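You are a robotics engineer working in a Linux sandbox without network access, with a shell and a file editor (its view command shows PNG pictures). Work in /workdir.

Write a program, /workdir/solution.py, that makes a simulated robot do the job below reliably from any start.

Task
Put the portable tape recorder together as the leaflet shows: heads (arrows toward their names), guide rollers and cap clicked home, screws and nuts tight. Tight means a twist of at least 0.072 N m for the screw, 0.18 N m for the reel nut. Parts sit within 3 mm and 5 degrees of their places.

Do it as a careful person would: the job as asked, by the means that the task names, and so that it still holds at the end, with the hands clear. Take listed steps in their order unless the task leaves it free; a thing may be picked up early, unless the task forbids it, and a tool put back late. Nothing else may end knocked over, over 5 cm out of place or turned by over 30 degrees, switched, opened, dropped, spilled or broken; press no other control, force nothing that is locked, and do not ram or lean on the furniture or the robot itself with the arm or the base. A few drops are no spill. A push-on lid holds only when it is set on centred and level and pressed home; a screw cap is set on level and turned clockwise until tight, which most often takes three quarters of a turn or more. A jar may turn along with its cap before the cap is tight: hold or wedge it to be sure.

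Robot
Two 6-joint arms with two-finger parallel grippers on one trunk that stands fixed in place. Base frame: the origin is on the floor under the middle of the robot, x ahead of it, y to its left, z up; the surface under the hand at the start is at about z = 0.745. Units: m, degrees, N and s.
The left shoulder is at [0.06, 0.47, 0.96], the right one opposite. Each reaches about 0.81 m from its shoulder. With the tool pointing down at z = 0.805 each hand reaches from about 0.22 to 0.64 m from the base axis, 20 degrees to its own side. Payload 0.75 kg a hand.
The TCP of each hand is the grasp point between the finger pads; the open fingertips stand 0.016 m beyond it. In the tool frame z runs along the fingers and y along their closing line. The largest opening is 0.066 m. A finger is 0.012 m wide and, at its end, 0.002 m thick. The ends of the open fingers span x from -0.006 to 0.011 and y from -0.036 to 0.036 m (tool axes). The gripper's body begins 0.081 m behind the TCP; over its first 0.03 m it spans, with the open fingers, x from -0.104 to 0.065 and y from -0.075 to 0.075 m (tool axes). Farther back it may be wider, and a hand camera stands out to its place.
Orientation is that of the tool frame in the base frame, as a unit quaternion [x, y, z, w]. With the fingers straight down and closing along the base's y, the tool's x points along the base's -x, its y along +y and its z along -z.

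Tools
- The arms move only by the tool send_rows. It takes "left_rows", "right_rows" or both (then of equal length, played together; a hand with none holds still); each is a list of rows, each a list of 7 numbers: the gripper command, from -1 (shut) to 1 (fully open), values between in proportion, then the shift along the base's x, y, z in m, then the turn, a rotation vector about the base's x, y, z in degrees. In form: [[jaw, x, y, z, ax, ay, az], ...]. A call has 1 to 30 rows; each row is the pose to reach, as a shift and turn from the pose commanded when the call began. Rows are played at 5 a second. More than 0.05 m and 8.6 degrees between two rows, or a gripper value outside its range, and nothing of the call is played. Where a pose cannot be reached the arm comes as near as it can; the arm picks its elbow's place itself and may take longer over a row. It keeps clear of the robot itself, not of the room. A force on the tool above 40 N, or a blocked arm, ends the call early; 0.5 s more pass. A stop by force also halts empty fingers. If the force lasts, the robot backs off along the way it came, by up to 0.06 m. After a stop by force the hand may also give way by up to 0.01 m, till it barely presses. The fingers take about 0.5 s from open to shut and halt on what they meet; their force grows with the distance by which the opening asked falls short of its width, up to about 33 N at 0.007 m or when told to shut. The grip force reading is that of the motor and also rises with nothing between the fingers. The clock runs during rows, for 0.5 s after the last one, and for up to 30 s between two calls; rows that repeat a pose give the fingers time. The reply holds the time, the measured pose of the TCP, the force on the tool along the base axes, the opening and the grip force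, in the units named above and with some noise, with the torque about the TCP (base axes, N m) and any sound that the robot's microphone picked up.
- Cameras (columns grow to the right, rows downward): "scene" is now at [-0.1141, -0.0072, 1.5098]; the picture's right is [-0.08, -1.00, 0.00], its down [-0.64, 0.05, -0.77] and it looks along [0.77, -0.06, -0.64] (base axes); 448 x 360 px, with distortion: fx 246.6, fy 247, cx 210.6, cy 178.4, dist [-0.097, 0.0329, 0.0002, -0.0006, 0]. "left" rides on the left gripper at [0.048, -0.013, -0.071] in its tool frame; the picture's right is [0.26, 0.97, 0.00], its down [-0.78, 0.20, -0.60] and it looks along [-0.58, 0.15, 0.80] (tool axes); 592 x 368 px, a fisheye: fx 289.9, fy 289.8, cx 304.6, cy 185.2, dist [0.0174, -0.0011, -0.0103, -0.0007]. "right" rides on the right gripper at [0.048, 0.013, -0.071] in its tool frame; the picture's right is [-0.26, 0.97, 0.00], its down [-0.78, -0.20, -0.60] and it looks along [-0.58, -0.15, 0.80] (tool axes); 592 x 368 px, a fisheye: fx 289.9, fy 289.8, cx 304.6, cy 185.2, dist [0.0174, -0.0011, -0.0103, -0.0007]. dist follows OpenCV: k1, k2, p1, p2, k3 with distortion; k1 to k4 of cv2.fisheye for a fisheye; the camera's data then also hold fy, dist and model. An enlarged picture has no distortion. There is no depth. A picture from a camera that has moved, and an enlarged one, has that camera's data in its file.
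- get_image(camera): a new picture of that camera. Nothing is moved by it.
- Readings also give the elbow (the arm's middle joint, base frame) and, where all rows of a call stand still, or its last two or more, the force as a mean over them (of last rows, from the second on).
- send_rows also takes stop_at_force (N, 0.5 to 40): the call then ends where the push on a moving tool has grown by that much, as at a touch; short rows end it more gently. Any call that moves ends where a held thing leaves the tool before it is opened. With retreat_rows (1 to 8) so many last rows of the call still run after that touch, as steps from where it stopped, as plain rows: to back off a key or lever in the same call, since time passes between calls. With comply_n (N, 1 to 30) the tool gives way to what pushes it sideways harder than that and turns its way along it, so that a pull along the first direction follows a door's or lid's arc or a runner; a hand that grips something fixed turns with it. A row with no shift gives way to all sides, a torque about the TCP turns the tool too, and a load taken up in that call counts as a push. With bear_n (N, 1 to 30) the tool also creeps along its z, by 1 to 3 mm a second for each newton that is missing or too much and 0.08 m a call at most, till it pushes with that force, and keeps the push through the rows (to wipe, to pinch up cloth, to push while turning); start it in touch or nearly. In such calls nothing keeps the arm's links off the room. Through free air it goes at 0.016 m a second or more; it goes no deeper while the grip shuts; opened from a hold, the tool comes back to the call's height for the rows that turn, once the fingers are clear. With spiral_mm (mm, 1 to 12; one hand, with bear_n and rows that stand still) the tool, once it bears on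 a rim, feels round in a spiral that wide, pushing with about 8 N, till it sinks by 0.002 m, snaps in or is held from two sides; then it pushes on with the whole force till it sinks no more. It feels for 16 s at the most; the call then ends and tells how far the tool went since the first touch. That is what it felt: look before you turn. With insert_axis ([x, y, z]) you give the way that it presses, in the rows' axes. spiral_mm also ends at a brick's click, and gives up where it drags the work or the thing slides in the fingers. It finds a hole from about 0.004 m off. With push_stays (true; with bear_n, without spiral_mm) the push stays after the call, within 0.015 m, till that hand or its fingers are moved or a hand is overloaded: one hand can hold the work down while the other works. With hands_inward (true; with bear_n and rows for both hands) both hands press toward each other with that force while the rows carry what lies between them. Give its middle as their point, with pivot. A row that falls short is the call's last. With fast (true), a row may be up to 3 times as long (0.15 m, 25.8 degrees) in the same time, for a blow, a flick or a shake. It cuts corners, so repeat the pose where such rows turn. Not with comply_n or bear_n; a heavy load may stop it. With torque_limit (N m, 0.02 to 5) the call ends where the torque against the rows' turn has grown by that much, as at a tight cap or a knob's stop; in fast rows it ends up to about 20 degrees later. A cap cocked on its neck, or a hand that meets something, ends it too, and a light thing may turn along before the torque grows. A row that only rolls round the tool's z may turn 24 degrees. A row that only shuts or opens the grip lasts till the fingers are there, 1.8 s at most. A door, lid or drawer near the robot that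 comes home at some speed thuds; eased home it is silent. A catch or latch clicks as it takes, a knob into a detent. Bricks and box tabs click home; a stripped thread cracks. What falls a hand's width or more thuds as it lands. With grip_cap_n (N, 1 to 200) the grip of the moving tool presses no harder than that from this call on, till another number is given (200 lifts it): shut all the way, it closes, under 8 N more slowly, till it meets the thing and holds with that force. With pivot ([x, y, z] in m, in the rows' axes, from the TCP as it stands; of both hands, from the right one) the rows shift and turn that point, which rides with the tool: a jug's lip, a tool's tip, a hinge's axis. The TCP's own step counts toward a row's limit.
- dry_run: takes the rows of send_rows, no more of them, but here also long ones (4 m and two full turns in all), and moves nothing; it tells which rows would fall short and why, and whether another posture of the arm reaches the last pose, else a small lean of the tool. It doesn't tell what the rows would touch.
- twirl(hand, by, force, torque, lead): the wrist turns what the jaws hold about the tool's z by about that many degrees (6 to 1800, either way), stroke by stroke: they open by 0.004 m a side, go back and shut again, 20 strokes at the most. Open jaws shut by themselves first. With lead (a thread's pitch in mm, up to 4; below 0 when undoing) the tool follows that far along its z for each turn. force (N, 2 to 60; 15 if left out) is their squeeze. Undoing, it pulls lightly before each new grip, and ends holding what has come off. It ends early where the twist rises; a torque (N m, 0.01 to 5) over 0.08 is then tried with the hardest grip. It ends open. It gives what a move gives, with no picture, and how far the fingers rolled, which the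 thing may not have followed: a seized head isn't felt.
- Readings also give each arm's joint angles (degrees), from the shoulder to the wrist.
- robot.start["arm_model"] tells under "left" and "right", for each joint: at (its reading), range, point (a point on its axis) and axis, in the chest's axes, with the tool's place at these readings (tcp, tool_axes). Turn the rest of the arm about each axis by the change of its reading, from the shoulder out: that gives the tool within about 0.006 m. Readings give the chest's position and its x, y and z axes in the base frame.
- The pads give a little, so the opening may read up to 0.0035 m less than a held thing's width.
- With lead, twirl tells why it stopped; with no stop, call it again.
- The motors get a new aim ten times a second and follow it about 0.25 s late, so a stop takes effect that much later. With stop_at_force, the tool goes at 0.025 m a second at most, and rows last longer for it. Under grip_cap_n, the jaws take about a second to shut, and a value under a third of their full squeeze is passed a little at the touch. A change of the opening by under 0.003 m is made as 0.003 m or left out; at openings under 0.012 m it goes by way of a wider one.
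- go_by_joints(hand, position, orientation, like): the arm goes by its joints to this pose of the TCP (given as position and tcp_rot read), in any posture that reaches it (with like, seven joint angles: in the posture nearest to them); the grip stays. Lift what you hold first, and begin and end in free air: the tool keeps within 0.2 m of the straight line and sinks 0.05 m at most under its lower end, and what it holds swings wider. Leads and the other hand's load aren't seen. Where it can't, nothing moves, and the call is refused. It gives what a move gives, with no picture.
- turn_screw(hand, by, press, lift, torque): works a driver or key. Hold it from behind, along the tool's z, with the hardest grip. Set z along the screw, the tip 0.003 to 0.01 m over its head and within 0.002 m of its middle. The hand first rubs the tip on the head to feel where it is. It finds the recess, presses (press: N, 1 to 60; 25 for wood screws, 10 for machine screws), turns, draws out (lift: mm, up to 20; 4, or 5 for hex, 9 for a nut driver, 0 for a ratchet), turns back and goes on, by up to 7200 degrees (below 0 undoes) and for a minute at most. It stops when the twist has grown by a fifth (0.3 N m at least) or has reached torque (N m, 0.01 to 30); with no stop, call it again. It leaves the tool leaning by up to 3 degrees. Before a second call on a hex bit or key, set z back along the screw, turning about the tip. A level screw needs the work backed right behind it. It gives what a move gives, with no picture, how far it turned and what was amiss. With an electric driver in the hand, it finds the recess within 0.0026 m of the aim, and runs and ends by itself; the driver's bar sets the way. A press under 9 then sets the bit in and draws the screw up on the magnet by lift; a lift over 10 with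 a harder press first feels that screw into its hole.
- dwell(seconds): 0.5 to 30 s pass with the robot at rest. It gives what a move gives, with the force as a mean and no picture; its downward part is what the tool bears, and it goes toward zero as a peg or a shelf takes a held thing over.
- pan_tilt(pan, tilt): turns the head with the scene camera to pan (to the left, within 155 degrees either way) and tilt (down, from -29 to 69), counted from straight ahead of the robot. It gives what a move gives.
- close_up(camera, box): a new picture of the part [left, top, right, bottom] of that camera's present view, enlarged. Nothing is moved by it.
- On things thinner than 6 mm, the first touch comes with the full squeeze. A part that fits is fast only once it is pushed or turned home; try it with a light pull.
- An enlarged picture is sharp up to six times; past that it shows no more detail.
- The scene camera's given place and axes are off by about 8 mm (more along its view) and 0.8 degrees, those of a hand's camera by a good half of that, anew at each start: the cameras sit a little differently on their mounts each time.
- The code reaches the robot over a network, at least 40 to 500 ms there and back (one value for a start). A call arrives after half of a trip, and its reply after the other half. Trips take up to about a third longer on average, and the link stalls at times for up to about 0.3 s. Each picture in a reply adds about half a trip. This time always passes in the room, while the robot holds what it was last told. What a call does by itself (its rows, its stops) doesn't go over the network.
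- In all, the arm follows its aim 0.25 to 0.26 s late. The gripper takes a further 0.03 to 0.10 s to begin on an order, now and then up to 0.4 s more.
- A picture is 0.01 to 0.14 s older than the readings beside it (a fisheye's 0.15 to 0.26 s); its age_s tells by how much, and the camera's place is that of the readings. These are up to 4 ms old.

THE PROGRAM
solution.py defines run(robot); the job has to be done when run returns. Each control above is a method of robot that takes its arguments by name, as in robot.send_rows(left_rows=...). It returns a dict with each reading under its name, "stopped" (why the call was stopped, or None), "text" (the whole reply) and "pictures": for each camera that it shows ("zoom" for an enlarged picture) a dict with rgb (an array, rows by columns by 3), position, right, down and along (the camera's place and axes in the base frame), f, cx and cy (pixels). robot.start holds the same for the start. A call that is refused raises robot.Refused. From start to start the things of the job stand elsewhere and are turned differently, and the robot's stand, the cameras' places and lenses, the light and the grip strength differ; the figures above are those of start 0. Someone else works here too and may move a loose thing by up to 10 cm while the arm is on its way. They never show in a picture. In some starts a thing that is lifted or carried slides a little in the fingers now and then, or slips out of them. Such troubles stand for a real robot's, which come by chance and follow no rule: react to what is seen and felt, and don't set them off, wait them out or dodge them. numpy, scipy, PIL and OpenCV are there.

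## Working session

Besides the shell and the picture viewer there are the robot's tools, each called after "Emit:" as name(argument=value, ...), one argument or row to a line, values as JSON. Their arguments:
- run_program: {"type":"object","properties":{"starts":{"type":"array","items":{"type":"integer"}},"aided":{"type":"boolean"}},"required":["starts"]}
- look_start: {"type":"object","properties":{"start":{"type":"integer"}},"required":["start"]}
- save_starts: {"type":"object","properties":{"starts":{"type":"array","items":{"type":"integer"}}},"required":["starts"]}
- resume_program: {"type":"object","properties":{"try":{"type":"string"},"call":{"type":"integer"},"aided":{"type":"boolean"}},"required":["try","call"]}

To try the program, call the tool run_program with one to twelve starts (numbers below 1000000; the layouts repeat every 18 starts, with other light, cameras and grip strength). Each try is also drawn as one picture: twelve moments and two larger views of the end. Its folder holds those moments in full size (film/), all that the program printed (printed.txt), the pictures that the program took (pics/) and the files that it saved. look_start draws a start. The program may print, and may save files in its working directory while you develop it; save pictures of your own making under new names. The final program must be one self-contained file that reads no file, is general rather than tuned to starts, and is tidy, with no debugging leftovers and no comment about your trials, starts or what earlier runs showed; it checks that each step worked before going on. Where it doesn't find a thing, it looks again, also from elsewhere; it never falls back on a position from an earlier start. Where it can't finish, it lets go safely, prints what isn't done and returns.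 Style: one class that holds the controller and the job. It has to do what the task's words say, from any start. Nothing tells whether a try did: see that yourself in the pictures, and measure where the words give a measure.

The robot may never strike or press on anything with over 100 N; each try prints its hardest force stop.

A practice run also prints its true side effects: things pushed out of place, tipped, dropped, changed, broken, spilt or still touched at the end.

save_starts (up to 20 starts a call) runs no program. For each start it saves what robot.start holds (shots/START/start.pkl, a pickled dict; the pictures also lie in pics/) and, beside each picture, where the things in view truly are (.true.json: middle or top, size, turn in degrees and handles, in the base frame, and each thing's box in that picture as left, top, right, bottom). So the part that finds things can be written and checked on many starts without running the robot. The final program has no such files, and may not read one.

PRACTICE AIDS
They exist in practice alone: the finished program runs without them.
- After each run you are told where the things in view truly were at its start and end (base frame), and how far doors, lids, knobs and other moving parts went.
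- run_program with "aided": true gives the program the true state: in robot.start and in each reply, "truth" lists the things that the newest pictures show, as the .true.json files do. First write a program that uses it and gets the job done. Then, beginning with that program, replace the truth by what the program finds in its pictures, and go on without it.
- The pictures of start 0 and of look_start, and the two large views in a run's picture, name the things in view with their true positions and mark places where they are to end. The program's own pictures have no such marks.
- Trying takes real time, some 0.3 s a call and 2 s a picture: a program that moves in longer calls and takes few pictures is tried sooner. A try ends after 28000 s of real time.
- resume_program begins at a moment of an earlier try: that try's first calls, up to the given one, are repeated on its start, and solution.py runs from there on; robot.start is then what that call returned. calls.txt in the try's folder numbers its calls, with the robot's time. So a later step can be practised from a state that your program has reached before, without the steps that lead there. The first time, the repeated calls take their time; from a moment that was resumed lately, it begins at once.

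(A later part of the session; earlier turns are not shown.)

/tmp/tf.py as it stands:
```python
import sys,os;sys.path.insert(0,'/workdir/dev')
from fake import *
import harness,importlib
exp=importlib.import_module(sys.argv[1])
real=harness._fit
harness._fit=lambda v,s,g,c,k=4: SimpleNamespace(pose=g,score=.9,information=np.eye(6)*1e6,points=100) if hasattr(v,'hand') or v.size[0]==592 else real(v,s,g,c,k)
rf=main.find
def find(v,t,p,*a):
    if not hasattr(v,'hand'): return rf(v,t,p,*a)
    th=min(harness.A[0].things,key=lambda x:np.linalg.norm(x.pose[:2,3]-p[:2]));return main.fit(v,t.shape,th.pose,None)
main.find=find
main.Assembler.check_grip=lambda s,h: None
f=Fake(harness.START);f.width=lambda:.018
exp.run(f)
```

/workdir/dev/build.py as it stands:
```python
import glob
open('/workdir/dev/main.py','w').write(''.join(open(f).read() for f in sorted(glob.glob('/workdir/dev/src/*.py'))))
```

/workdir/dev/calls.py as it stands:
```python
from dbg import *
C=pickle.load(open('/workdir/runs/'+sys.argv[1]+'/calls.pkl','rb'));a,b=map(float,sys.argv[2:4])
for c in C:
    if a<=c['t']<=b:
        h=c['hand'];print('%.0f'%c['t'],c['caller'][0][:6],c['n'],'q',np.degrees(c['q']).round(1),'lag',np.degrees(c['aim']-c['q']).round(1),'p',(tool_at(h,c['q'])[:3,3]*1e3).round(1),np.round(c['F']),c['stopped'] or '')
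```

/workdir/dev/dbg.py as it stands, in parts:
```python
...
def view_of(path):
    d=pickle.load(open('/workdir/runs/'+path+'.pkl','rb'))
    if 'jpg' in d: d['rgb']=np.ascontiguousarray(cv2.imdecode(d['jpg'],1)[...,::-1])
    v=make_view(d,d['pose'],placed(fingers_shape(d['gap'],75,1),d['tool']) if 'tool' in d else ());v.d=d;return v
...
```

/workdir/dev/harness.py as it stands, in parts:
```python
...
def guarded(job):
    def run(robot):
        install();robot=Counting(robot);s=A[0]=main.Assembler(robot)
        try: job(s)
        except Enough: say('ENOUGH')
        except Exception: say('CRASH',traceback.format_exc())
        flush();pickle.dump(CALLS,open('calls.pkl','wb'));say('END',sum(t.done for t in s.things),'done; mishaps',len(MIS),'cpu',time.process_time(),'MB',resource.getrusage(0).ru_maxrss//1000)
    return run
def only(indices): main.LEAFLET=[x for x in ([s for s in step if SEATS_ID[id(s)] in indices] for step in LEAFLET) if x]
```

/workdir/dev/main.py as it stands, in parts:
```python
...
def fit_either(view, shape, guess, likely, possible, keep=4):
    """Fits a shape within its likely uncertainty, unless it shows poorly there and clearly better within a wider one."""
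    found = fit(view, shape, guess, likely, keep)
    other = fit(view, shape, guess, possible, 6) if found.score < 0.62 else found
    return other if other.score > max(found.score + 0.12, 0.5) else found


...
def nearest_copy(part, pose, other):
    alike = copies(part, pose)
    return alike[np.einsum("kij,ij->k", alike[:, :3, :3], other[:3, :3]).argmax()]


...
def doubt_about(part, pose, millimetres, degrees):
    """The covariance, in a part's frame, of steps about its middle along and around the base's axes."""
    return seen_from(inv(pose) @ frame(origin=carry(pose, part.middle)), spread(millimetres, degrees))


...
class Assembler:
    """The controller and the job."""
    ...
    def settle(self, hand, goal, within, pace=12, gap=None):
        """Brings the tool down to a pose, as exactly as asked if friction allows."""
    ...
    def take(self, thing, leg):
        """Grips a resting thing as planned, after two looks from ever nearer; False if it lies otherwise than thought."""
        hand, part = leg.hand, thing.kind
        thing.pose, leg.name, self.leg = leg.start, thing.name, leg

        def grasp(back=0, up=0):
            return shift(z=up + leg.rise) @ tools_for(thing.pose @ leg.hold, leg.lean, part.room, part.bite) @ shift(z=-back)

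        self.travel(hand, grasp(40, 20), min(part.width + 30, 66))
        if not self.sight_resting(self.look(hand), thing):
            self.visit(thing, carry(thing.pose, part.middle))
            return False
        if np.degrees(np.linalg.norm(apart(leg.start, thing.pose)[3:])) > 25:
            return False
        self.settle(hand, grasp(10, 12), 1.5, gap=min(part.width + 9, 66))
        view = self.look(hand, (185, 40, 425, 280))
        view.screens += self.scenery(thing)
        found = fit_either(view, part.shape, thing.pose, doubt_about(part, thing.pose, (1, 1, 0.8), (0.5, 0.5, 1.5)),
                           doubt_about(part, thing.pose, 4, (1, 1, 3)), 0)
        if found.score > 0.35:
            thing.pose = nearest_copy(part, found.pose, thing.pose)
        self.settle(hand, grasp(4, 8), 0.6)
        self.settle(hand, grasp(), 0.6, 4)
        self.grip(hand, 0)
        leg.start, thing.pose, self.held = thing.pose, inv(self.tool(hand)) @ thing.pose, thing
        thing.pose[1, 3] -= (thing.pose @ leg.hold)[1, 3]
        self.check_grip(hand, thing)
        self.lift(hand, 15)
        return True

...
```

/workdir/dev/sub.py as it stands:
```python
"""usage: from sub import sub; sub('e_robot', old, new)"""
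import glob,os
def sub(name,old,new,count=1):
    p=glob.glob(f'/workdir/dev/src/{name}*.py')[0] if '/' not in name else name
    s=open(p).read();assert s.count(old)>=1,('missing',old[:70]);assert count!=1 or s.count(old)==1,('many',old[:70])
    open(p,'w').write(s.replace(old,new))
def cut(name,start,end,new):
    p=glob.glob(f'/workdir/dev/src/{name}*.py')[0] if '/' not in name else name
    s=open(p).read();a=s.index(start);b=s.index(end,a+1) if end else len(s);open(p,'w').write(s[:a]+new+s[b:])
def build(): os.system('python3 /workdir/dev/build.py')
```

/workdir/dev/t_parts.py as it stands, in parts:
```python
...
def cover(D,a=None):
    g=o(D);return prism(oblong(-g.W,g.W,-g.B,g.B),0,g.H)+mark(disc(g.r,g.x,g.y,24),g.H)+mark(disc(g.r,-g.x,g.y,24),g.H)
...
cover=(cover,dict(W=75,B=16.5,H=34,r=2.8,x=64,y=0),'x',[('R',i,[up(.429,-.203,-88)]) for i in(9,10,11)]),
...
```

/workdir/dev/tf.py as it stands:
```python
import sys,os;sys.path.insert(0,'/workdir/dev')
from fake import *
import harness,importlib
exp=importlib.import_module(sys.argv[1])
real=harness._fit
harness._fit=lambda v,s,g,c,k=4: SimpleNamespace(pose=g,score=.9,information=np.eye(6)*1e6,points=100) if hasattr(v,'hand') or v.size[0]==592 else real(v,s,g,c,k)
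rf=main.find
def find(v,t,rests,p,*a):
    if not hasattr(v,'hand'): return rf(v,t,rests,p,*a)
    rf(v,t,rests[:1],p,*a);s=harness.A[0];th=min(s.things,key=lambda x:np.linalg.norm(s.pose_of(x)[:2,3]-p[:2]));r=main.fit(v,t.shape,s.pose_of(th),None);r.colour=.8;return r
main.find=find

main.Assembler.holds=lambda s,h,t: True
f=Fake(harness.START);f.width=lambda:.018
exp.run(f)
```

```bash
cd /workdir/dev; python3 - <<'E'
from sub import *
sub('e_robot','''        if found.score > 0.35:
            thing.pose = nearest_copy(part, found.pose, thing.pose)
        self.settle(hand, grasp(4, 8), 0.6)''','''        if found.score < 0.3:
            return False
        thing.pose = nearest_copy(part, found.pose, thing.pose)
        self.settle(hand, grasp(4, 8), 0.6)''')
build()
from harness import *
v=view_of('033_start215/v016');d=v.d
for n,p,k,h,dn in d['things']:
    if n=='screw':
        part=THINGS[n];print(p[:3,3],fit_either(v,part.shape,p,doubt_about(part,p,(1,1,.8),(.5,.5,1.5)),doubt_about(part,p,4,(1,1,3)),0).score)
E
grep -v '##' /workdir/runs/033_start201/log.txt | awk '$1>=342 && $1<=705' | grep -E "wind|MEAS" | awk '{if($2=="wind"){printf "%s w%s g%s h%s %s; ",$1,$3,$(NF>18?NF-10:NF-8),"",$NF}else{print $1,"M",$5,$6,$7,$8,$9,$(NF-2)}}' | cut -c1-260; grep -v '##' /workdir/runs/033_start201/log.txt | awk '$1>=440 && $1<=470' | cut -c1-170;  python3 calls.py 033_start201 440 465
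```

```text
[0.37 0.12 0.75] 0.0
[0.35 0.18 0.75] 0.00016592031527869357
342 M 0.87 [0.2 0. 4.1] yaw [(np.float64(4.4),
353 M 0.77 [ 0.2 -0. 4.4] [(np.float64(4.4),
372 w0.077 g-0.1 h 4.]; 383 w0.088 g0.8 h 2.]; 395 w0.038 g-0.06 h 4.]; 404 w0.010 g-0.46 h 1.]; 409 M 0.64 [ 0.2 -0. 3.4] [(np.float64(3.4),
418 w0.083 g-0.02 h 2.]; 429 w0.060 g-0.1 h 3.]; 440 w0.097 g-0.3 h 3.]; 451 w0.088 g-0.3 h 2.]; 455 M 0.58 [ 0.2 -0. 2.4] [(np.float64(2.4),
463 w0.078 g0.2 h 2.]; 474 w0.050 g0.2 h 6.]; 485 w0.062 g0.31 h 5.]; 497 w0.085 g0.1 h 5.]; 501 M 0.67 [ 0.3 -0. 1.7] [(np.float64(1.4),
509 w0.071 g-0.04 h 5.]; 520 w0.070 g0. h 4.]; 532 w0.079 g0.18 h 4.]; 544 w0.056 g0.1 h 2.]; 548 M 0.67 [0.2 0. 0.2] yaw [(np.float64(0.4),
557 w0.100 g0. h 3.]; 569 w0.042 g-0.33 h 3.]; 580 w0.079 g-0.2 h 3.]; 593 w-0.051 ggap h 0.075; 596 M 0.63 [ 0.2 0. -0.6] [(np.float64(-0.6),
606 w0.017 g-0.1 h -1.]; 615 w-0.064 g0.2] h 0.075; 626 w0.163 g0.14 h 4.]; 635 w-0.028 ggap h 0.075; 638 M 0.68 [ 0.3 -0.1 0.7] [(np.float64(-0.6),
646 w-0.007 g0.1] h 0.100; 657 w-0.058 g-0.3 h -0.]; 668 w-0.050 g0.2 h -2.]; 676 w0.044 g] h 0.075; 679 M 0.63 [ 0.1 0. -0.7] [(np.float64(-0.6),
689 w0.172 g0.25 h 6.]; 702 w0.025 g0.1 h -1.]; 705 M 0.86 [ 0. -0.2 0.2] [(np.float64(-0.6),
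   440     wind 0.097 0.010 lag [ 0.5 -0.3 -1.1 -0.3  0.2  0.4] gap 8.0 h 2.64 F [-8.  6.  3.] 
   446     creep False 3 -0.2 -0.6 3.3 | [-0.3  4.7 23. ] 144.8 F [-3.  6.  2.]
   451     wind 0.088 0.047 lag [ 0.6 -0.1 -1.3 -0.3  0.6  0.5] gap 8.0 h 2.39 F [-6.  4.  2.] 
   455 look left -> v028
   455   rec True 0.66 0.65 359 [ 0.2 -0.2 -0.2 -0.   0.  -0. ]
   455   MEASURE screw True 0.58 [ 0.2 -0.   2.4] yaw 0.23 tilt 1.24 truth [(np.float64(2.4), -8.0, 0)]
   458     creep False 3 0.7 0.3 3.9 | [ 0.8  5.  22.8] 145.0 F [ 2. -1.  2.]
   463     wind 0.078 0.026 lag [ 0.5  0.  -1.5  0.2  0.8 -0.1] gap 8.0 h 2.14 F [-5.  3.  2.] 
   469     creep False 3 -2.1 1.0 2.9 | [ 1.1  5.  22.6] 144.5 F [-5.  9.  3.]
443 follow 10 q [-58.3  52.8  49.1  37.4  68.3 -76.7] lag [-0.2 -0.5 -1.3  0.4  0.4  0. ] p [477.1   9.9 872.1] [-3.  4.  2.] 
444 nudge 1 q [-58.3  53.3  48.4  37.4  68.8 -76.7] lag [-0.2 -0.7 -0.6  0.6 -0.2 -0. ] p [477.4   9.8 870.5] [-4.  5.  1.] 
445 nudge 1 q [-58.3  53.3  48.4  37.5  68.7 -76.7] lag [-0.2 -0.7 -0.4  0.5 -0.1 -0.1] p [477.6   9.5 870.6] [-2.  4.  1.] 
446 nudge 1 q [-58.3  53.4  48.4  37.8  69.  -76.7] lag [-0.2 -0.6 -0.3  0.3 -0.2 -0.1] p [477.6  10.7 870.6] [-3.  6.  2.] 
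451 follow 14 q [-39.1  52.3  50.4 -31.5  66.6  75.4] lag [ 0.6 -0.1 -1.3 -0.3  0.6  0.5] p [472.5  11.  860.5] [-6.  4.  2.] 
454 follow 10 q [-58.2  53.1  48.6  37.4  68.8 -76.4] lag [-0.2 -0.7 -0.9  0.4 -0.1 -0.1] p [477.8  10.8 872.2] [-5.  9.  1.] 
455 look 1 q [-58.2  53.1  48.5  37.4  68.9 -76.4] lag [-0.2 -0.7 -0.8  0.4 -0.1 -0.1] p [477.8  10.7 872.3] [-4.  8.  0.] 
457 nudge 1 q [-58.2  53.3  48.4  37.4  68.9 -76.4] lag [-0.3 -0.7 -0.6  0.1 -0.3 -0.2] p [478.   10.6 870.4] [-3.  7.  1.] 
458 nudge 1 q [-58.2  53.3  48.5  37.4  68.5 -76.7] lag [-0.3 -0.5 -0.6  0.1 -0.  -0. ] p [478.    9.7 870.3] [-0.  2.  1.] 
458 nudge 1 q [-58.2  53.3  48.5  37.4  68.5 -76.7] lag [-0.3 -0.5 -0.4  0.1  0.2 -0. ] p [477.9   9.7 870.2] [ 2. -1.  2.] 
463 follow 14 q [-39.1  51.9  51.1 -31.9  66.   75.8] lag [ 0.5  0.  -1.5  0.2  0.8 -0.1] p [472.3  11.  860.4] [-5.  3.  2.] 
```

```bash
cd /workdir/dev; cat > x_screws3.py <<'E'
from harness import *
def stop(s,t): raise Enough
def job(s):
    main.Assembler.tighten=stop
    LIMIT.update(time=420,mishaps=4);only([3,4,5]);s.run()
run=guarded(job)
E
cd /tmp/fake/start3 && (timeout 550 python3 /workdir/dev/tf.py x_screws3 >/dev/null 2>&1; grep -E "MISHAP|CRASH|END|EASE" log.txt | head -20)
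```

```text
   103   EASE True 0.93 rest 0 clear 31
   191   EASE True 6.19 rest 5 clear 17.5
   262   EASE True 5.7 rest 5 clear 17.5
   265 END 1 done; mishaps 0 cpu 68.55 MB 252
```

Emit:
run_program(
  starts=[216,217,218,219,221,222,223,225,227,230,231,233],
  aided=true,
)

```text
start 216: the program ran to its end; ended at 420 s after 268 calls; force stops 0; side effects: rec screw1 is still touched; picture: runs/034_start216/film.png
truly, at the start (base frame, m): portable tape recorder middle [0.585, -0.114, 0.798], turned -91.0 degrees; head cover middle [0.429, -0.203, 0.762], turned -88.0 degrees; reel table middle [0.457, 0.185, 0.752], turned 179.0 degrees; empty reel middle [0.664, 0.161, 0.75], turned -64.0 degrees; reel table middle [0.496, -0.374, 0.752], turned -73.0 degrees; empty reel middle [0.632, -0.369, 0.75], turned 117.0 degrees; capstan sleeve middle [0.314, -0.44, 0.755], turned 68.0 degrees; pinch roller middle [0.343, -0.355, 0.753], turned 30.0 degrees; erase head middle [0.371, 0.275, 0.754], turned -96.0 degrees; record head middle [0.52, 0.16, 0.754], turned 148.0 degrees; playback head middle [0.435, 0.069, 0.754], turned -12.0 degrees; screw middle [0.378, 0.183, 0.748], turned 62.0 degrees; screw middle [0.407, -0.083, 0.748], turned 180.0 degrees; guide roller middle [0.405, 0.015, 0.754], turned 158.0 degrees; guide roller middle [0.427, -0.348, 0.754], turned -58.0 degrees; roller cap middle [0.391, 0.066, 0.751], turned 137.0 degrees
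truly, at the end (base frame, m): portable tape recorder middle [0.585, -0.114, 0.798], turned -91.0 degrees; head cover middle [0.531, -0.095, 0.832], turned -92.0 degrees; reel table middle [0.457, 0.185, 0.752], turned 179.0 degrees; empty reel middle [0.664, 0.161, 0.75], turned -64.0 degrees; reel table middle [0.496, -0.374, 0.752], turned -73.0 degrees; empty reel middle [0.632, -0.369, 0.75], turned 117.0 degrees; capstan sleeve middle [0.314, -0.44, 0.755], turned 68.0 degrees; pinch roller middle [0.343, -0.355, 0.753], turned 30.0 degrees; erase head middle [0.371, 0.275, 0.754], turned -96.0 degrees; record head middle [0.52, 0.16, 0.754], turned 148.0 degrees; playback head middle [0.435, 0.069, 0.754], turned -12.0 degrees; screw middle [0.532, -0.03, 0.848], turned -46.0 degrees; screw middle [0.529, -0.158, 0.857], turned -85.0 degrees; guide roller middle [0.405, 0.015, 0.754], turned 158.0 degrees; guide roller middle [0.427, -0.348, 0.754], turned -58.0 degrees; roller cap middle [0.391, 0.066, 0.751], turned 137.0 degrees

start 217: the program ran to its end; ended at 421 s after 257 calls; force stops 0; side effects: rec screw1 is still touched; picture: runs/034_start217/film.png
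truly, at the start (base frame, m): portable tape recorder middle [0.547, 0.007, 0.798], turned -87.0 degrees; head cover middle [0.412, -0.23, 0.762], turned 168.0 degrees; reel table middle [0.411, 0.405, 0.752], turned 76.0 degrees; empty reel middle [0.565, 0.324, 0.75], turned 12.0 degrees; reel table middle [0.541, -0.206, 0.752], turned -150.0 degrees; empty reel middle [0.676, -0.302, 0.75], turned -98.0 degrees; capstan sleeve middle [0.319, -0.301, 0.755], turned -53.0 degrees; pinch roller middle [0.383, -0.325, 0.753], turned -74.0 degrees; erase head middle [0.483, 0.193, 0.754], turned 15.0 degrees; record head middle [0.34, 0.29, 0.754], turned 77.0 degrees; playback head middle [0.357, 0.34, 0.754], turned 113.0 degrees; screw middle [0.453, 0.334, 0.748], turned 4.0 degrees; screw middle [0.341, 0.126, 0.748], turned -107.0 degrees; guide roller middle [0.393, 0.116, 0.754], turned 151.0 degrees; guide roller middle [0.61, -0.191, 0.754], turned 69.0 degrees; roller cap middle [0.394, 0.208, 0.751], turned 76.0 degrees
truly, at the end (base frame, m): portable tape recorder middle [0.547, 0.007, 0.798], turned -87.0 degrees; head cover middle [0.492, 0.021, 0.832], turned -86.0 degrees; reel table middle [0.411, 0.405, 0.752], turned 76.0 degrees; empty reel middle [0.565, 0.324, 0.75], turned 12.0 degrees; reel table middle [0.541, -0.206, 0.752], turned -150.0 degrees; empty reel middle [0.676, -0.302, 0.75], turned -98.0 degrees; capstan sleeve middle [0.319, -0.301, 0.755], turned -53.0 degrees; pinch roller middle [0.383, -0.325, 0.753], turned -74.0 degrees; erase head middle [0.483, 0.193, 0.754], turned 15.0 degrees; record head middle [0.34, 0.29, 0.754], turned 77.0 degrees; playback head middle [0.357, 0.34, 0.754], turned 113.0 degrees; screw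 middle [0.487, 0.085, 0.848], turned -172.0 degrees; screw middle [0.496, -0.043, 0.858], turned -92.0 degrees; guide roller middle [0.393, 0.116, 0.754], turned 151.0 degrees; roller cap middle [0.394, 0.208, 0.751], turned 76.0 degrees; reel nut middle [0.427, 0.272, 0.752], turned -67.0 degrees

start 218: the program ran to its end; ended at 421 s after 315 calls; force stops 0; side effects: rec screw0 is still touched; rec screw0 does not stay where it was left; picture: runs/034_start218/film.png
truly, at the start (base frame, m): portable tape recorder middle [0.514, -0.05, 0.798], turned -90.0 degrees; head cover middle [0.358, -0.173, 0.762], turned -92.0 degrees; reel table middle [0.482, 0.183, 0.752], turned 44.0 degrees; empty reel middle [0.636, 0.228, 0.75], turned -152.0 degrees; reel table middle [0.282, -0.384, 0.752], turned -173.0 degrees; empty reel middle [0.552, -0.285, 0.75], turned -4.0 degrees; capstan sleeve middle [0.61, -0.378, 0.755], turned 66.0 degrees; pinch roller middle [0.421, -0.38, 0.753], turned 92.0 degrees; erase head middle [0.279, -0.03, 0.754], turned -80.0 degrees; record head middle [0.383, 0.179, 0.754], turned 34.0 degrees; playback head middle [0.363, -0.02, 0.754], turned 38.0 degrees; screw middle [0.333, -0.06, 0.748], turned 86.0 degrees; screw middle [0.266, 0.232, 0.749], turned 41.0 degrees; guide roller middle [0.364, 0.075, 0.754], turned -112.0 degrees; guide roller middle [0.383, -0.291, 0.754], turned 160.0 degrees; roller cap middle [0.438, 0.252, 0.751], turned -80.0 degrees
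truly, at the end (base frame, m): portable tape recorder middle [0.515, -0.05, 0.798], turned -90.0 degrees; head cover middle [0.461, -0.032, 0.832], turned -90.0 degrees; reel table middle [0.482, 0.183, 0.752], turned 44.0 degrees; empty reel middle [0.636, 0.228, 0.75], turned -152.0 degrees; reel table middle [0.282, -0.384, 0.752], turned -173.0 degrees; empty reel middle [0.552, -0.285, 0.75], turned -4.0 degrees; pinch roller middle [0.421, -0.38, 0.753], turned 92.0 degrees; erase head middle [0.279, -0.03, 0.754], turned -80.0 degrees; record head middle [0.383, 0.179, 0.754], turned 34.0 degrees; playback head middle [0.363, -0.02, 0.754], turned 38.0 degrees; screw middle [0.356, -0.14, 0.755], turned 50.0 degrees; screw middle [0.46, 0.032, 0.848], turned -158.0 degrees; guide roller middle [0.364, 0.075, 0.754], turned -112.0 degrees; guide roller middle [0.383, -0.291, 0.754], turned 160.0 degrees; roller cap middle [0.438, 0.252, 0.751], turned -80.0 degrees; reel nut middle [0.398, 0.343, 0.752], turned -12.0 degrees

start 219: the program ran to its end; ended at 425 s after 256 calls; force stops 0; side effects: rec screw1 is still touched; picture: runs/034_start219/film.png
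truly, at the start (base frame, m): portable tape recorder middle [0.54, -0.064, 0.798], turned -81.0 degrees; head cover middle [0.352, -0.135, 0.762], turned -88.0 degrees; reel table middle [0.298, 0.276, 0.752], turned 22.0 degrees; empty reel middle [0.569, 0.286, 0.75], turned -170.0 degrees; reel table middle [0.438, -0.37, 0.752], turned 110.0 degrees; empty reel middle [0.573, -0.343, 0.75], turned -79.0 degrees; capstan sleeve middle [0.319, -0.297, 0.755], turned 143.0 degrees; pinch roller middle [0.452, -0.298, 0.753], turned 30.0 degrees; erase head middle [0.446, 0.317, 0.754], turned -68.0 degrees; record head middle [0.381, 0.134, 0.754], turned 155.0 degrees; playback head middle [0.274, 0.196, 0.754], turned 132.0 degrees; screw middle [0.344, 0.12, 0.748], turned -67.0 degrees; screw middle [0.311, -0.373, 0.749], turned -17.0 degrees; guide roller middle [0.343, 0.2, 0.754], turned -24.0 degrees; guide roller middle [0.351, -0.38, 0.754], turned 100.0 degrees; roller cap middle [0.402, 0.357, 0.751], turned -77.0 degrees
truly, at the end (base frame, m): portable tape recorder middle [0.54, -0.064, 0.798], turned -81.0 degrees; head cover middle [0.484, -0.054, 0.832], turned -81.0 degrees; reel table middle [0.298, 0.276, 0.752], turned 22.0 degrees; empty reel middle [0.569, 0.286, 0.75], turned -170.0 degrees; reel table middle [0.438, -0.37, 0.752], turned 110.0 degrees; empty reel middle [0.573, -0.343, 0.75], turned -79.0 degrees; capstan sleeve middle [0.319, -0.297, 0.755], turned 143.0 degrees; pinch roller middle [0.452, -0.298, 0.753], turned 30.0 degrees; erase head middle [0.446, 0.317, 0.754], turned -68.0 degrees; record head middle [0.381, 0.134, 0.754], turned 155.0 degrees; playback head middle [0.274, 0.196, 0.754], turned 132.0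 degrees; screw middle [0.474, 0.009, 0.848], turned 173.0 degrees; screw middle [0.491, -0.117, 0.875], turned -72.0 degrees; guide roller middle [0.343, 0.2, 0.754], turned -24.0 degrees; guide roller middle [0.351, -0.38, 0.754], turned 100.0 degrees; roller cap middle [0.402, 0.357, 0.751], turned -77.0 degrees
head cover: stopped in row 4 (right hand): the held thing left the tool; the commanded pose is now the measured one

start 221: the program ran to its end; ended at 414 s after 234 calls; force stops 0; side effects: none; picture: runs/034_start221/film.png
truly, at the start (base frame, m): portable tape recorder middle [0.515, 0.05, 0.798], turned -90.0 degrees; head cover middle [0.36, -0.007, 0.762], turned -89.0 degrees; reel table middle [0.393, 0.313, 0.752], turned 175.0 degrees; empty reel middle [0.682, 0.363, 0.75], turned -66.0 degrees; reel table middle [0.356, -0.251, 0.752], turned 171.0 degrees; empty reel middle [0.549, -0.207, 0.75], turned 145.0 degrees; capstan sleeve middle [0.342, -0.138, 0.755], turned 36.0 degrees; pinch roller middle [0.43, -0.186, 0.753], turned 171.0 degrees; erase head middle [0.328, 0.106, 0.754], turned -154.0 degrees; record head middle [0.515, 0.281, 0.754], turned 165.0 degrees; playback head middle [0.427, 0.46, 0.754], turned -93.0 degrees; screw middle [0.351, -0.105, 0.748], turned -116.0 degrees; screw middle [0.298, 0.059, 0.748], turned -85.0 degrees; guide roller middle [0.493, 0.45, 0.754], turned 150.0 degrees; guide roller middle [0.263, -0.291, 0.754], turned -76.0 degrees; roller cap middle [0.245, -0.04, 0.751], turned 43.0 degrees
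truly, at the end (base frame, m): portable tape recorder middle [0.514, 0.05, 0.798], turned -90.0 degrees; head cover middle [0.46, 0.068, 0.832], turned -90.0 degrees; reel table middle [0.393, 0.313, 0.752], turned 175.0 degrees; empty reel middle [0.682, 0.363, 0.75], turned -66.0 degrees; reel table middle [0.356, -0.251, 0.752], turned 171.0 degrees; empty reel middle [0.549, -0.207, 0.75], turned 145.0 degrees; capstan sleeve middle [0.342, -0.138, 0.755], turned 36.0 degrees; pinch roller middle [0.43, -0.186, 0.753], turned 171.0 degrees; erase head middle [0.328, 0.106, 0.754], turned -154.0 degrees; record head middle [0.515, 0.281, 0.754], turned 165.0 degrees; playback head middle [0.427, 0.46, 0.754], turned -93.0 degrees; screw middle [0.46, 0.004, 0.848], turned -155.0 degrees; screw middle [0.46, 0.132, 0.848], turned 46.0 degrees; guide roller middle [0.263, -0.291, 0.754], turned -76.0 degrees; roller cap middle [0.245, -0.04, 0.751], turned 43.0 degrees; reel nut middle [0.399, 0.234, 0.752], turned 97.0 degrees

start 222: the program ran to its end; ended at 421 s after 227 calls; force stops 0; side effects: rec screw1 is still touched; picture: runs/034_start222/film.png
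truly, at the start (base frame, m): portable tape recorder middle [0.59, -0.037, 0.798], turned -92.0 degrees; head cover middle [0.394, -0.112, 0.762], turned -94.0 degrees; reel table middle [0.476, 0.233, 0.752], turned 15.0 degrees; empty reel middle [0.638, 0.264, 0.75], turned -51.0 degrees; reel table middle [0.408, -0.303, 0.752], turned -143.0 degrees; empty reel middle [0.6, -0.301, 0.75], turned 16.0 degrees; capstan sleeve middle [0.298, 0.041, 0.755], turned -81.0 degrees; pinch roller middle [0.432, 0.066, 0.753], turned 6.0 degrees; erase head middle [0.449, 0.012, 0.754], turned 16.0 degrees; record head middle [0.407, 0.255, 0.754], turned -123.0 degrees; playback head middle [0.396, 0.201, 0.754], turned 162.0 degrees; screw middle [0.298, -0.003, 0.748], turned 159.0 degrees; screw middle [0.305, 0.08, 0.748], turned 131.0 degrees; guide roller middle [0.438, 0.115, 0.754], turned -75.0 degrees; guide roller middle [0.455, -0.381, 0.754], turned -174.0 degrees; roller cap middle [0.347, 0.374, 0.751], turned -36.0 degrees
truly, at the end (base frame, m): portable tape recorder middle [0.59, -0.037, 0.798], turned -92.0 degrees; head cover middle [0.535, -0.017, 0.832], turned -92.0 degrees; reel table middle [0.476, 0.233, 0.752], turned 15.0 degrees; empty reel middle [0.638, 0.264, 0.75], turned -51.0 degrees; reel table middle [0.408, -0.303, 0.752], turned -143.0 degrees; empty reel middle [0.6, -0.301, 0.75], turned 16.0 degrees; capstan sleeve middle [0.298, 0.041, 0.755], turned -81.0 degrees; pinch roller middle [0.432, 0.066, 0.753], turned 6.0 degrees; erase head middle [0.449, 0.012, 0.754], turned 16.0 degrees; record head middle [0.407, 0.255, 0.754], turned -123.0 degrees; playback head middle [0.396, 0.201, 0.754], turned 162.0 degrees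; screw middle [0.538, 0.047, 0.848], turned -145.0 degrees; screw middle [0.534, -0.081, 0.862], turned 170.0 degrees; guide roller middle [0.438, 0.115, 0.754], turned -75.0 degrees; guide roller middle [0.455, -0.381, 0.754], turned -174.0 degrees; roller cap middle [0.347, 0.374, 0.751], turned -36.0 degrees

start 223: the program ran to its end; ended at 422 s after 294 calls; force stops 0; side effects: rec screw1 is still touched; rec screw1 does not stay where it was left; picture: runs/034_start223/film.png
truly, at the start (base frame, m): portable tape recorder middle [0.514, -0.05, 0.798], turned -90.0 degrees; head cover middle [0.363, -0.054, 0.762], turned -87.0 degrees; reel table middle [0.38, 0.183, 0.752], turned 110.0 degrees; empty reel middle [0.624, 0.303, 0.75], turned -164.0 degrees; reel table middle [0.447, -0.308, 0.752], turned 89.0 degrees; empty reel middle [0.585, -0.317, 0.75], turned -129.0 degrees; capstan sleeve middle [0.355, -0.357, 0.755], turned -145.0 degrees; pinch roller middle [0.368, -0.224, 0.753], turned -22.0 degrees; erase head middle [0.347, -0.161, 0.754], turned -3.0 degrees; record head middle [0.417, 0.35, 0.754], turned 0.0 degrees; playback head middle [0.292, 0.228, 0.754], turned -155.0 degrees; screw middle [0.42, -0.255, 0.748], turned -96.0 degrees; screw middle [0.459, 0.19, 0.749], turned -34.0 degrees; guide roller middle [0.336, 0.321, 0.754], turned -125.0 degrees; guide roller middle [0.316, -0.391, 0.754], turned -166.0 degrees; roller cap middle [0.36, 0.066, 0.751], turned -105.0 degrees
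truly, at the end (base frame, m): portable tape recorder middle [0.514, -0.05, 0.798], turned -90.0 degrees; head cover middle [0.46, -0.032, 0.832], turned -89.0 degrees; reel table middle [0.38, 0.183, 0.752], turned 110.0 degrees; empty reel middle [0.624, 0.303, 0.75], turned -164.0 degrees; reel table middle [0.447, -0.308, 0.752], turned 89.0 degrees; empty reel middle [0.585, -0.317, 0.75], turned -129.0 degrees; capstan sleeve middle [0.355, -0.357, 0.755], turned -145.0 degrees; pinch roller middle [0.368, -0.224, 0.753], turned -22.0 degrees; erase head middle [0.347, -0.161, 0.754], turned -3.0 degrees; record head middle [0.417, 0.35, 0.754], turned 0.0 degrees; playback head middle [0.292, 0.228, 0.754], turned -155.0 degrees; screw middle [0.46, 0.032, 0.848], turned 29.0 degrees; screw middle [0.46, -0.098, 0.869], turned 162.0 degrees; guide roller middle [0.336, 0.321, 0.754], turned -125.0 degrees; guide roller middle [0.316, -0.391, 0.754], turned -166.0 degrees; roller cap middle [0.36, 0.066, 0.751], turned -105.0 degrees

start 225: the program ran to its end; ended at 341 s after 246 calls; force stops 0; side effects: none; picture: runs/034_start225/film.png
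truly, at the start (base frame, m): portable tape recorder middle [0.564, -0.054, 0.798], turned -85.0 degrees; head cover middle [0.384, -0.116, 0.762], turned 98.0 degrees; reel table middle [0.42, 0.221, 0.752], turned 86.0 degrees; empty reel middle [0.58, 0.269, 0.75], turned 50.0 degrees; reel table middle [0.369, -0.324, 0.752], turned 5.0 degrees; empty reel middle [0.574, -0.293, 0.75], turned -92.0 degrees; capstan sleeve middle [0.466, -0.3, 0.755], turned 108.0 degrees; pinch roller middle [0.457, -0.354, 0.753], turned -90.0 degrees; erase head middle [0.35, 0.048, 0.754], turned 20.0 degrees; record head middle [0.295, 0.316, 0.754], turned -117.0 degrees; playback head middle [0.362, 0.17, 0.754], turned 96.0 degrees; screw middle [0.34, 0.23, 0.748], turned -167.0 degrees; screw middle [0.243, -0.106, 0.748], turned -176.0 degrees; guide roller middle [0.375, 0.318, 0.754], turned 103.0 degrees; guide roller middle [0.285, -0.291, 0.754], turned 14.0 degrees; roller cap middle [0.394, 0.065, 0.751], turned -49.0 degrees
truly, at the end (base frame, m): portable tape recorder middle [0.564, -0.054, 0.798], turned -86.0 degrees; head cover middle [0.509, -0.04, 0.832], turned -86.0 degrees; reel table middle [0.42, 0.221, 0.752], turned 86.0 degrees; empty reel middle [0.58, 0.269, 0.75], turned 50.0 degrees; reel table middle [0.369, -0.324, 0.752], turned 5.0 degrees; empty reel middle [0.574, -0.293, 0.75], turned -92.0 degrees; capstan sleeve middle [0.466, -0.3, 0.755], turned 108.0 degrees; pinch roller middle [0.457, -0.354, 0.753], turned -90.0 degrees; erase head middle [0.35, 0.048, 0.754], turned 20.0 degrees; record head middle [0.295, 0.316, 0.754], turned -117.0 degrees; playback head middle [0.362, 0.17, 0.754], turned 96.0 degrees; screw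 middle [0.504, 0.023, 0.848], turned 166.0 degrees; screw middle [0.514, -0.104, 0.848], turned -100.0 degrees; guide roller middle [0.375, 0.318, 0.754], turned 103.0 degrees; guide roller middle [0.285, -0.291, 0.754], turned 14.0 degrees; roller cap middle [0.394, 0.065, 0.751], turned -49.0 degrees

start 227: the program ran to its end; ended at 420 s after 264 calls; force stops 0; side effects: rec screw1 is still touched; picture: runs/034_start227/film.png
truly, at the start (base frame, m): portable tape recorder middle [0.509, -0.003, 0.798], turned -91.0 degrees; head cover middle [0.351, 0.021, 0.762], turned 84.0 degrees; reel table middle [0.36, 0.316, 0.752], turned 108.0 degrees; empty reel middle [0.549, 0.36, 0.75], turned -158.0 degrees; reel table middle [0.467, -0.268, 0.752], turned -67.0 degrees; empty reel middle [0.605, -0.271, 0.75], turned 118.0 degrees; capstan sleeve middle [0.397, -0.339, 0.755], turned 17.0 degrees; pinch roller middle [0.351, -0.318, 0.753], turned -131.0 degrees; erase head middle [0.354, 0.149, 0.754], turned 20.0 degrees; record head middle [0.283, 0.301, 0.754], turned -11.0 degrees; playback head middle [0.565, 0.217, 0.754], turned 67.0 degrees; screw middle [0.424, 0.264, 0.749], turned -148.0 degrees; screw middle [0.43, 0.394, 0.748], turned 168.0 degrees; guide roller middle [0.507, 0.24, 0.754], turned -156.0 degrees; guide roller middle [0.39, -0.239, 0.754], turned -140.0 degrees; roller cap middle [0.487, 0.195, 0.751], turned -91.0 degrees
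truly, at the end (base frame, m): portable tape recorder middle [0.509, -0.003, 0.798], turned -91.0 degrees; head cover middle [0.456, 0.015, 0.832], turned -91.0 degrees; reel table middle [0.36, 0.316, 0.752], turned 108.0 degrees; empty reel middle [0.549, 0.36, 0.75], turned -158.0 degrees; reel table middle [0.467, -0.268, 0.752], turned -67.0 degrees; empty reel middle [0.605, -0.271, 0.75], turned 118.0 degrees; capstan sleeve middle [0.397, -0.339, 0.755], turned 17.0 degrees; pinch roller middle [0.351, -0.318, 0.753], turned -131.0 degrees; erase head middle [0.354, 0.149, 0.754], turned 20.0 degrees; record head middle [0.283, 0.301, 0.754], turned -11.0 degrees; playback head middle [0.565, 0.217, 0.754], turned 67.0 degrees; screw middle [0.456, 0.08, 0.848], turned 31.0 degrees; screw middle [0.454, -0.049, 0.86], turned 155.0 degrees; guide roller middle [0.507, 0.24, 0.754], turned -156.0 degrees; guide roller middle [0.39, -0.239, 0.754], turned -140.0 degrees; roller cap middle [0.487, 0.195, 0.751], turned -91.0 degrees
head cover: the recorder is not where it was

start 230: the program ran to its end; ended at 420 s after 244 calls; force stops 0; side effects: none; picture: runs/034_start230/film.png
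truly, at the start (base frame, m): portable tape recorder middle [0.58, 0.069, 0.798], turned -93.0 degrees; head cover middle [0.422, 0.006, 0.762], turned -88.0 degrees; reel table middle [0.35, 0.343, 0.752], turned 0.0 degrees; empty reel middle [0.645, 0.419, 0.75], turned -89.0 degrees; reel table middle [0.536, -0.231, 0.752], turned 159.0 degrees; empty reel middle [0.687, -0.254, 0.75], turned -49.0 degrees; capstan sleeve middle [0.312, -0.251, 0.755], turned 118.0 degrees; pinch roller middle [0.461, -0.266, 0.753], turned 125.0 degrees; erase head middle [0.313, 0.175, 0.759], turned 177.0 degrees; record head middle [0.503, 0.315, 0.754], turned -163.0 degrees; playback head middle [0.465, 0.401, 0.754], turned -57.0 degrees; screw middle [0.409, 0.16, 0.748], turned -162.0 degrees; screw middle [0.504, 0.399, 0.748], turned 173.0 degrees; guide roller middle [0.416, 0.116, 0.754], turned 152.0 degrees; guide roller middle [0.403, -0.199, 0.754], turned 58.0 degrees; roller cap middle [0.386, 0.264, 0.751], turned 111.0 degrees
truly, at the end (base frame, m): portable tape recorder middle [0.58, 0.069, 0.798], turned -93.0 degrees; head cover middle [0.528, 0.091, 0.832], turned -94.0 degrees; reel table middle [0.35, 0.343, 0.752], turned 0.0 degrees; empty reel middle [0.645, 0.419, 0.75], turned -89.0 degrees; reel table middle [0.536, -0.231, 0.752], turned 159.0 degrees; empty reel middle [0.687, -0.254, 0.75], turned -49.0 degrees; pinch roller middle [0.461, -0.266, 0.753], turned 125.0 degrees; erase head middle [0.313, 0.175, 0.759], turned 177.0 degrees; record head middle [0.503, 0.315, 0.754], turned -163.0 degrees; playback head middle [0.465, 0.401, 0.754], turned -57.0 degrees; screw middle [0.406, 0.17, 0.748], turned 105.0 degrees; screw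 middle [0.504, 0.399, 0.748], turned 173.0 degrees; guide roller middle [0.416, 0.116, 0.754], turned 152.0 degrees; guide roller middle [0.403, -0.199, 0.754], turned 58.0 degrees; roller cap middle [0.386, 0.264, 0.751], turned 111.0 degrees; reel nut middle [0.47, 0.261, 0.752], turned 44.0 degrees

start 231: the program ran to its end; ended at 385 s after 230 calls; force stops 0; side effects: none; picture: runs/034_start231/film.png
truly, at the start (base frame, m): portable tape recorder middle [0.529, 0.069, 0.798], turned -91.0 degrees; head cover middle [0.354, 0.112, 0.762], turned 102.0 degrees; reel table middle [0.288, 0.439, 0.752], turned -109.0 degrees; empty reel middle [0.589, 0.384, 0.75], turned -79.0 degrees; reel table middle [0.409, -0.218, 0.752], turned 178.0 degrees; empty reel middle [0.606, -0.199, 0.75], turned -11.0 degrees; capstan sleeve middle [0.249, -0.102, 0.755], turned -26.0 degrees; pinch roller middle [0.476, -0.165, 0.753], turned 30.0 degrees; erase head middle [0.37, 0.359, 0.754], turned 20.0 degrees; record head middle [0.476, 0.274, 0.754], turned -158.0 degrees; playback head middle [0.262, 0.137, 0.758], turned 168.0 degrees; screw middle [0.364, -0.059, 0.749], turned -4.0 degrees; screw middle [0.355, -0.143, 0.748], turned 174.0 degrees; guide roller middle [0.297, 0.341, 0.754], turned 38.0 degrees; guide roller middle [0.286, -0.268, 0.754], turned -50.0 degrees; roller cap middle [0.479, -0.116, 0.751], turned 57.0 degrees
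truly, at the end (base frame, m): portable tape recorder middle [0.529, 0.069, 0.798], turned -91.0 degrees; head cover middle [0.475, 0.088, 0.832], turned -90.0 degrees; reel table middle [0.288, 0.439, 0.752], turned -109.0 degrees; empty reel middle [0.589, 0.384, 0.75], turned -79.0 degrees; reel table middle [0.409, -0.218, 0.752], turned 178.0 degrees; empty reel middle [0.606, -0.199, 0.75], turned -11.0 degrees; capstan sleeve middle [0.249, -0.102, 0.755], turned -26.0 degrees; pinch roller middle [0.476, -0.165, 0.753], turned 30.0 degrees; erase head middle [0.37, 0.359, 0.754], turned 20.0 degrees; record head middle [0.476, 0.274, 0.754], turned -158.0 degrees; playback head middle [0.262, 0.137, 0.758], turned 168.0 degrees; screw middle [0.475, 0.152, 0.848], turned 55.0 degrees; screw middle [0.474, 0.024, 0.848], turned 175.0 degrees; guide roller middle [0.297, 0.341, 0.754], turned 38.0 degrees; guide roller middle [0.286, -0.268, 0.754], turned -50.0 degrees; reel nut middle [0.453, 0.345, 0.752], turned 26.0 degrees

start 233: the program ran to its end; ended at 422 s after 247 calls; force stops 0; side effects: rec screw0 is still touched; rec screw0 does not stay where it was left; picture: runs/034_start233/film.png
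truly, at the start (base frame, m): portable tape recorder middle [0.531, -0.011, 0.798], turned -93.0 degrees; head cover middle [0.365, -0.098, 0.762], turned -88.0 degrees; reel table middle [0.414, 0.296, 0.752], turned -62.0 degrees; empty reel middle [0.621, 0.308, 0.75], turned -87.0 degrees; reel table middle [0.385, -0.295, 0.752], turned -80.0 degrees; empty reel middle [0.524, -0.269, 0.75], turned -77.0 degrees; capstan sleeve middle [0.632, -0.327, 0.755], turned -126.0 degrees; pinch roller middle [0.358, -0.22, 0.753], turned 119.0 degrees; erase head middle [0.481, 0.221, 0.754], turned -166.0 degrees; record head middle [0.579, 0.188, 0.754], turned 58.0 degrees; playback head middle [0.289, 0.263, 0.754], turned 96.0 degrees; screw middle [0.382, 0.122, 0.749], turned -152.0 degrees; screw middle [0.364, 0.174, 0.748], turned -164.0 degrees; guide roller middle [0.372, 0.071, 0.754], turned 53.0 degrees; guide roller middle [0.632, -0.243, 0.754], turned -69.0 degrees; roller cap middle [0.244, 0.145, 0.751], turned 145.0 degrees
truly, at the end (base frame, m): portable tape recorder middle [0.531, -0.011, 0.798], turned -93.0 degrees; head cover middle [0.478, 0.01, 0.832], turned -94.0 degrees; reel table middle [0.414, 0.296, 0.752], turned -62.0 degrees; empty reel middle [0.621, 0.308, 0.75], turned -87.0 degrees; reel table middle [0.385, -0.295, 0.752], turned -80.0 degrees; empty reel middle [0.524, -0.269, 0.75], turned -77.0 degrees; capstan sleeve middle [0.632, -0.327, 0.755], turned -126.0 degrees; pinch roller middle [0.358, -0.22, 0.753], turned 119.0 degrees; erase head middle [0.481, 0.221, 0.754], turned -166.0 degrees; record head middle [0.579, 0.188, 0.754], turned 58.0 degrees; playback head middle [0.289, 0.263, 0.754], turned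 96.0 degrees; screw middle [0.481, 0.072, 0.879], turned -138.0 degrees; screw middle [0.364, 0.174, 0.748], turned -164.0 degrees; guide roller middle [0.372, 0.071, 0.754], turned 53.0 degrees; guide roller middle [0.632, -0.243, 0.754], turned -69.0 degrees; roller cap middle [0.244, 0.145, 0.751], turned 145.0 degrees
```

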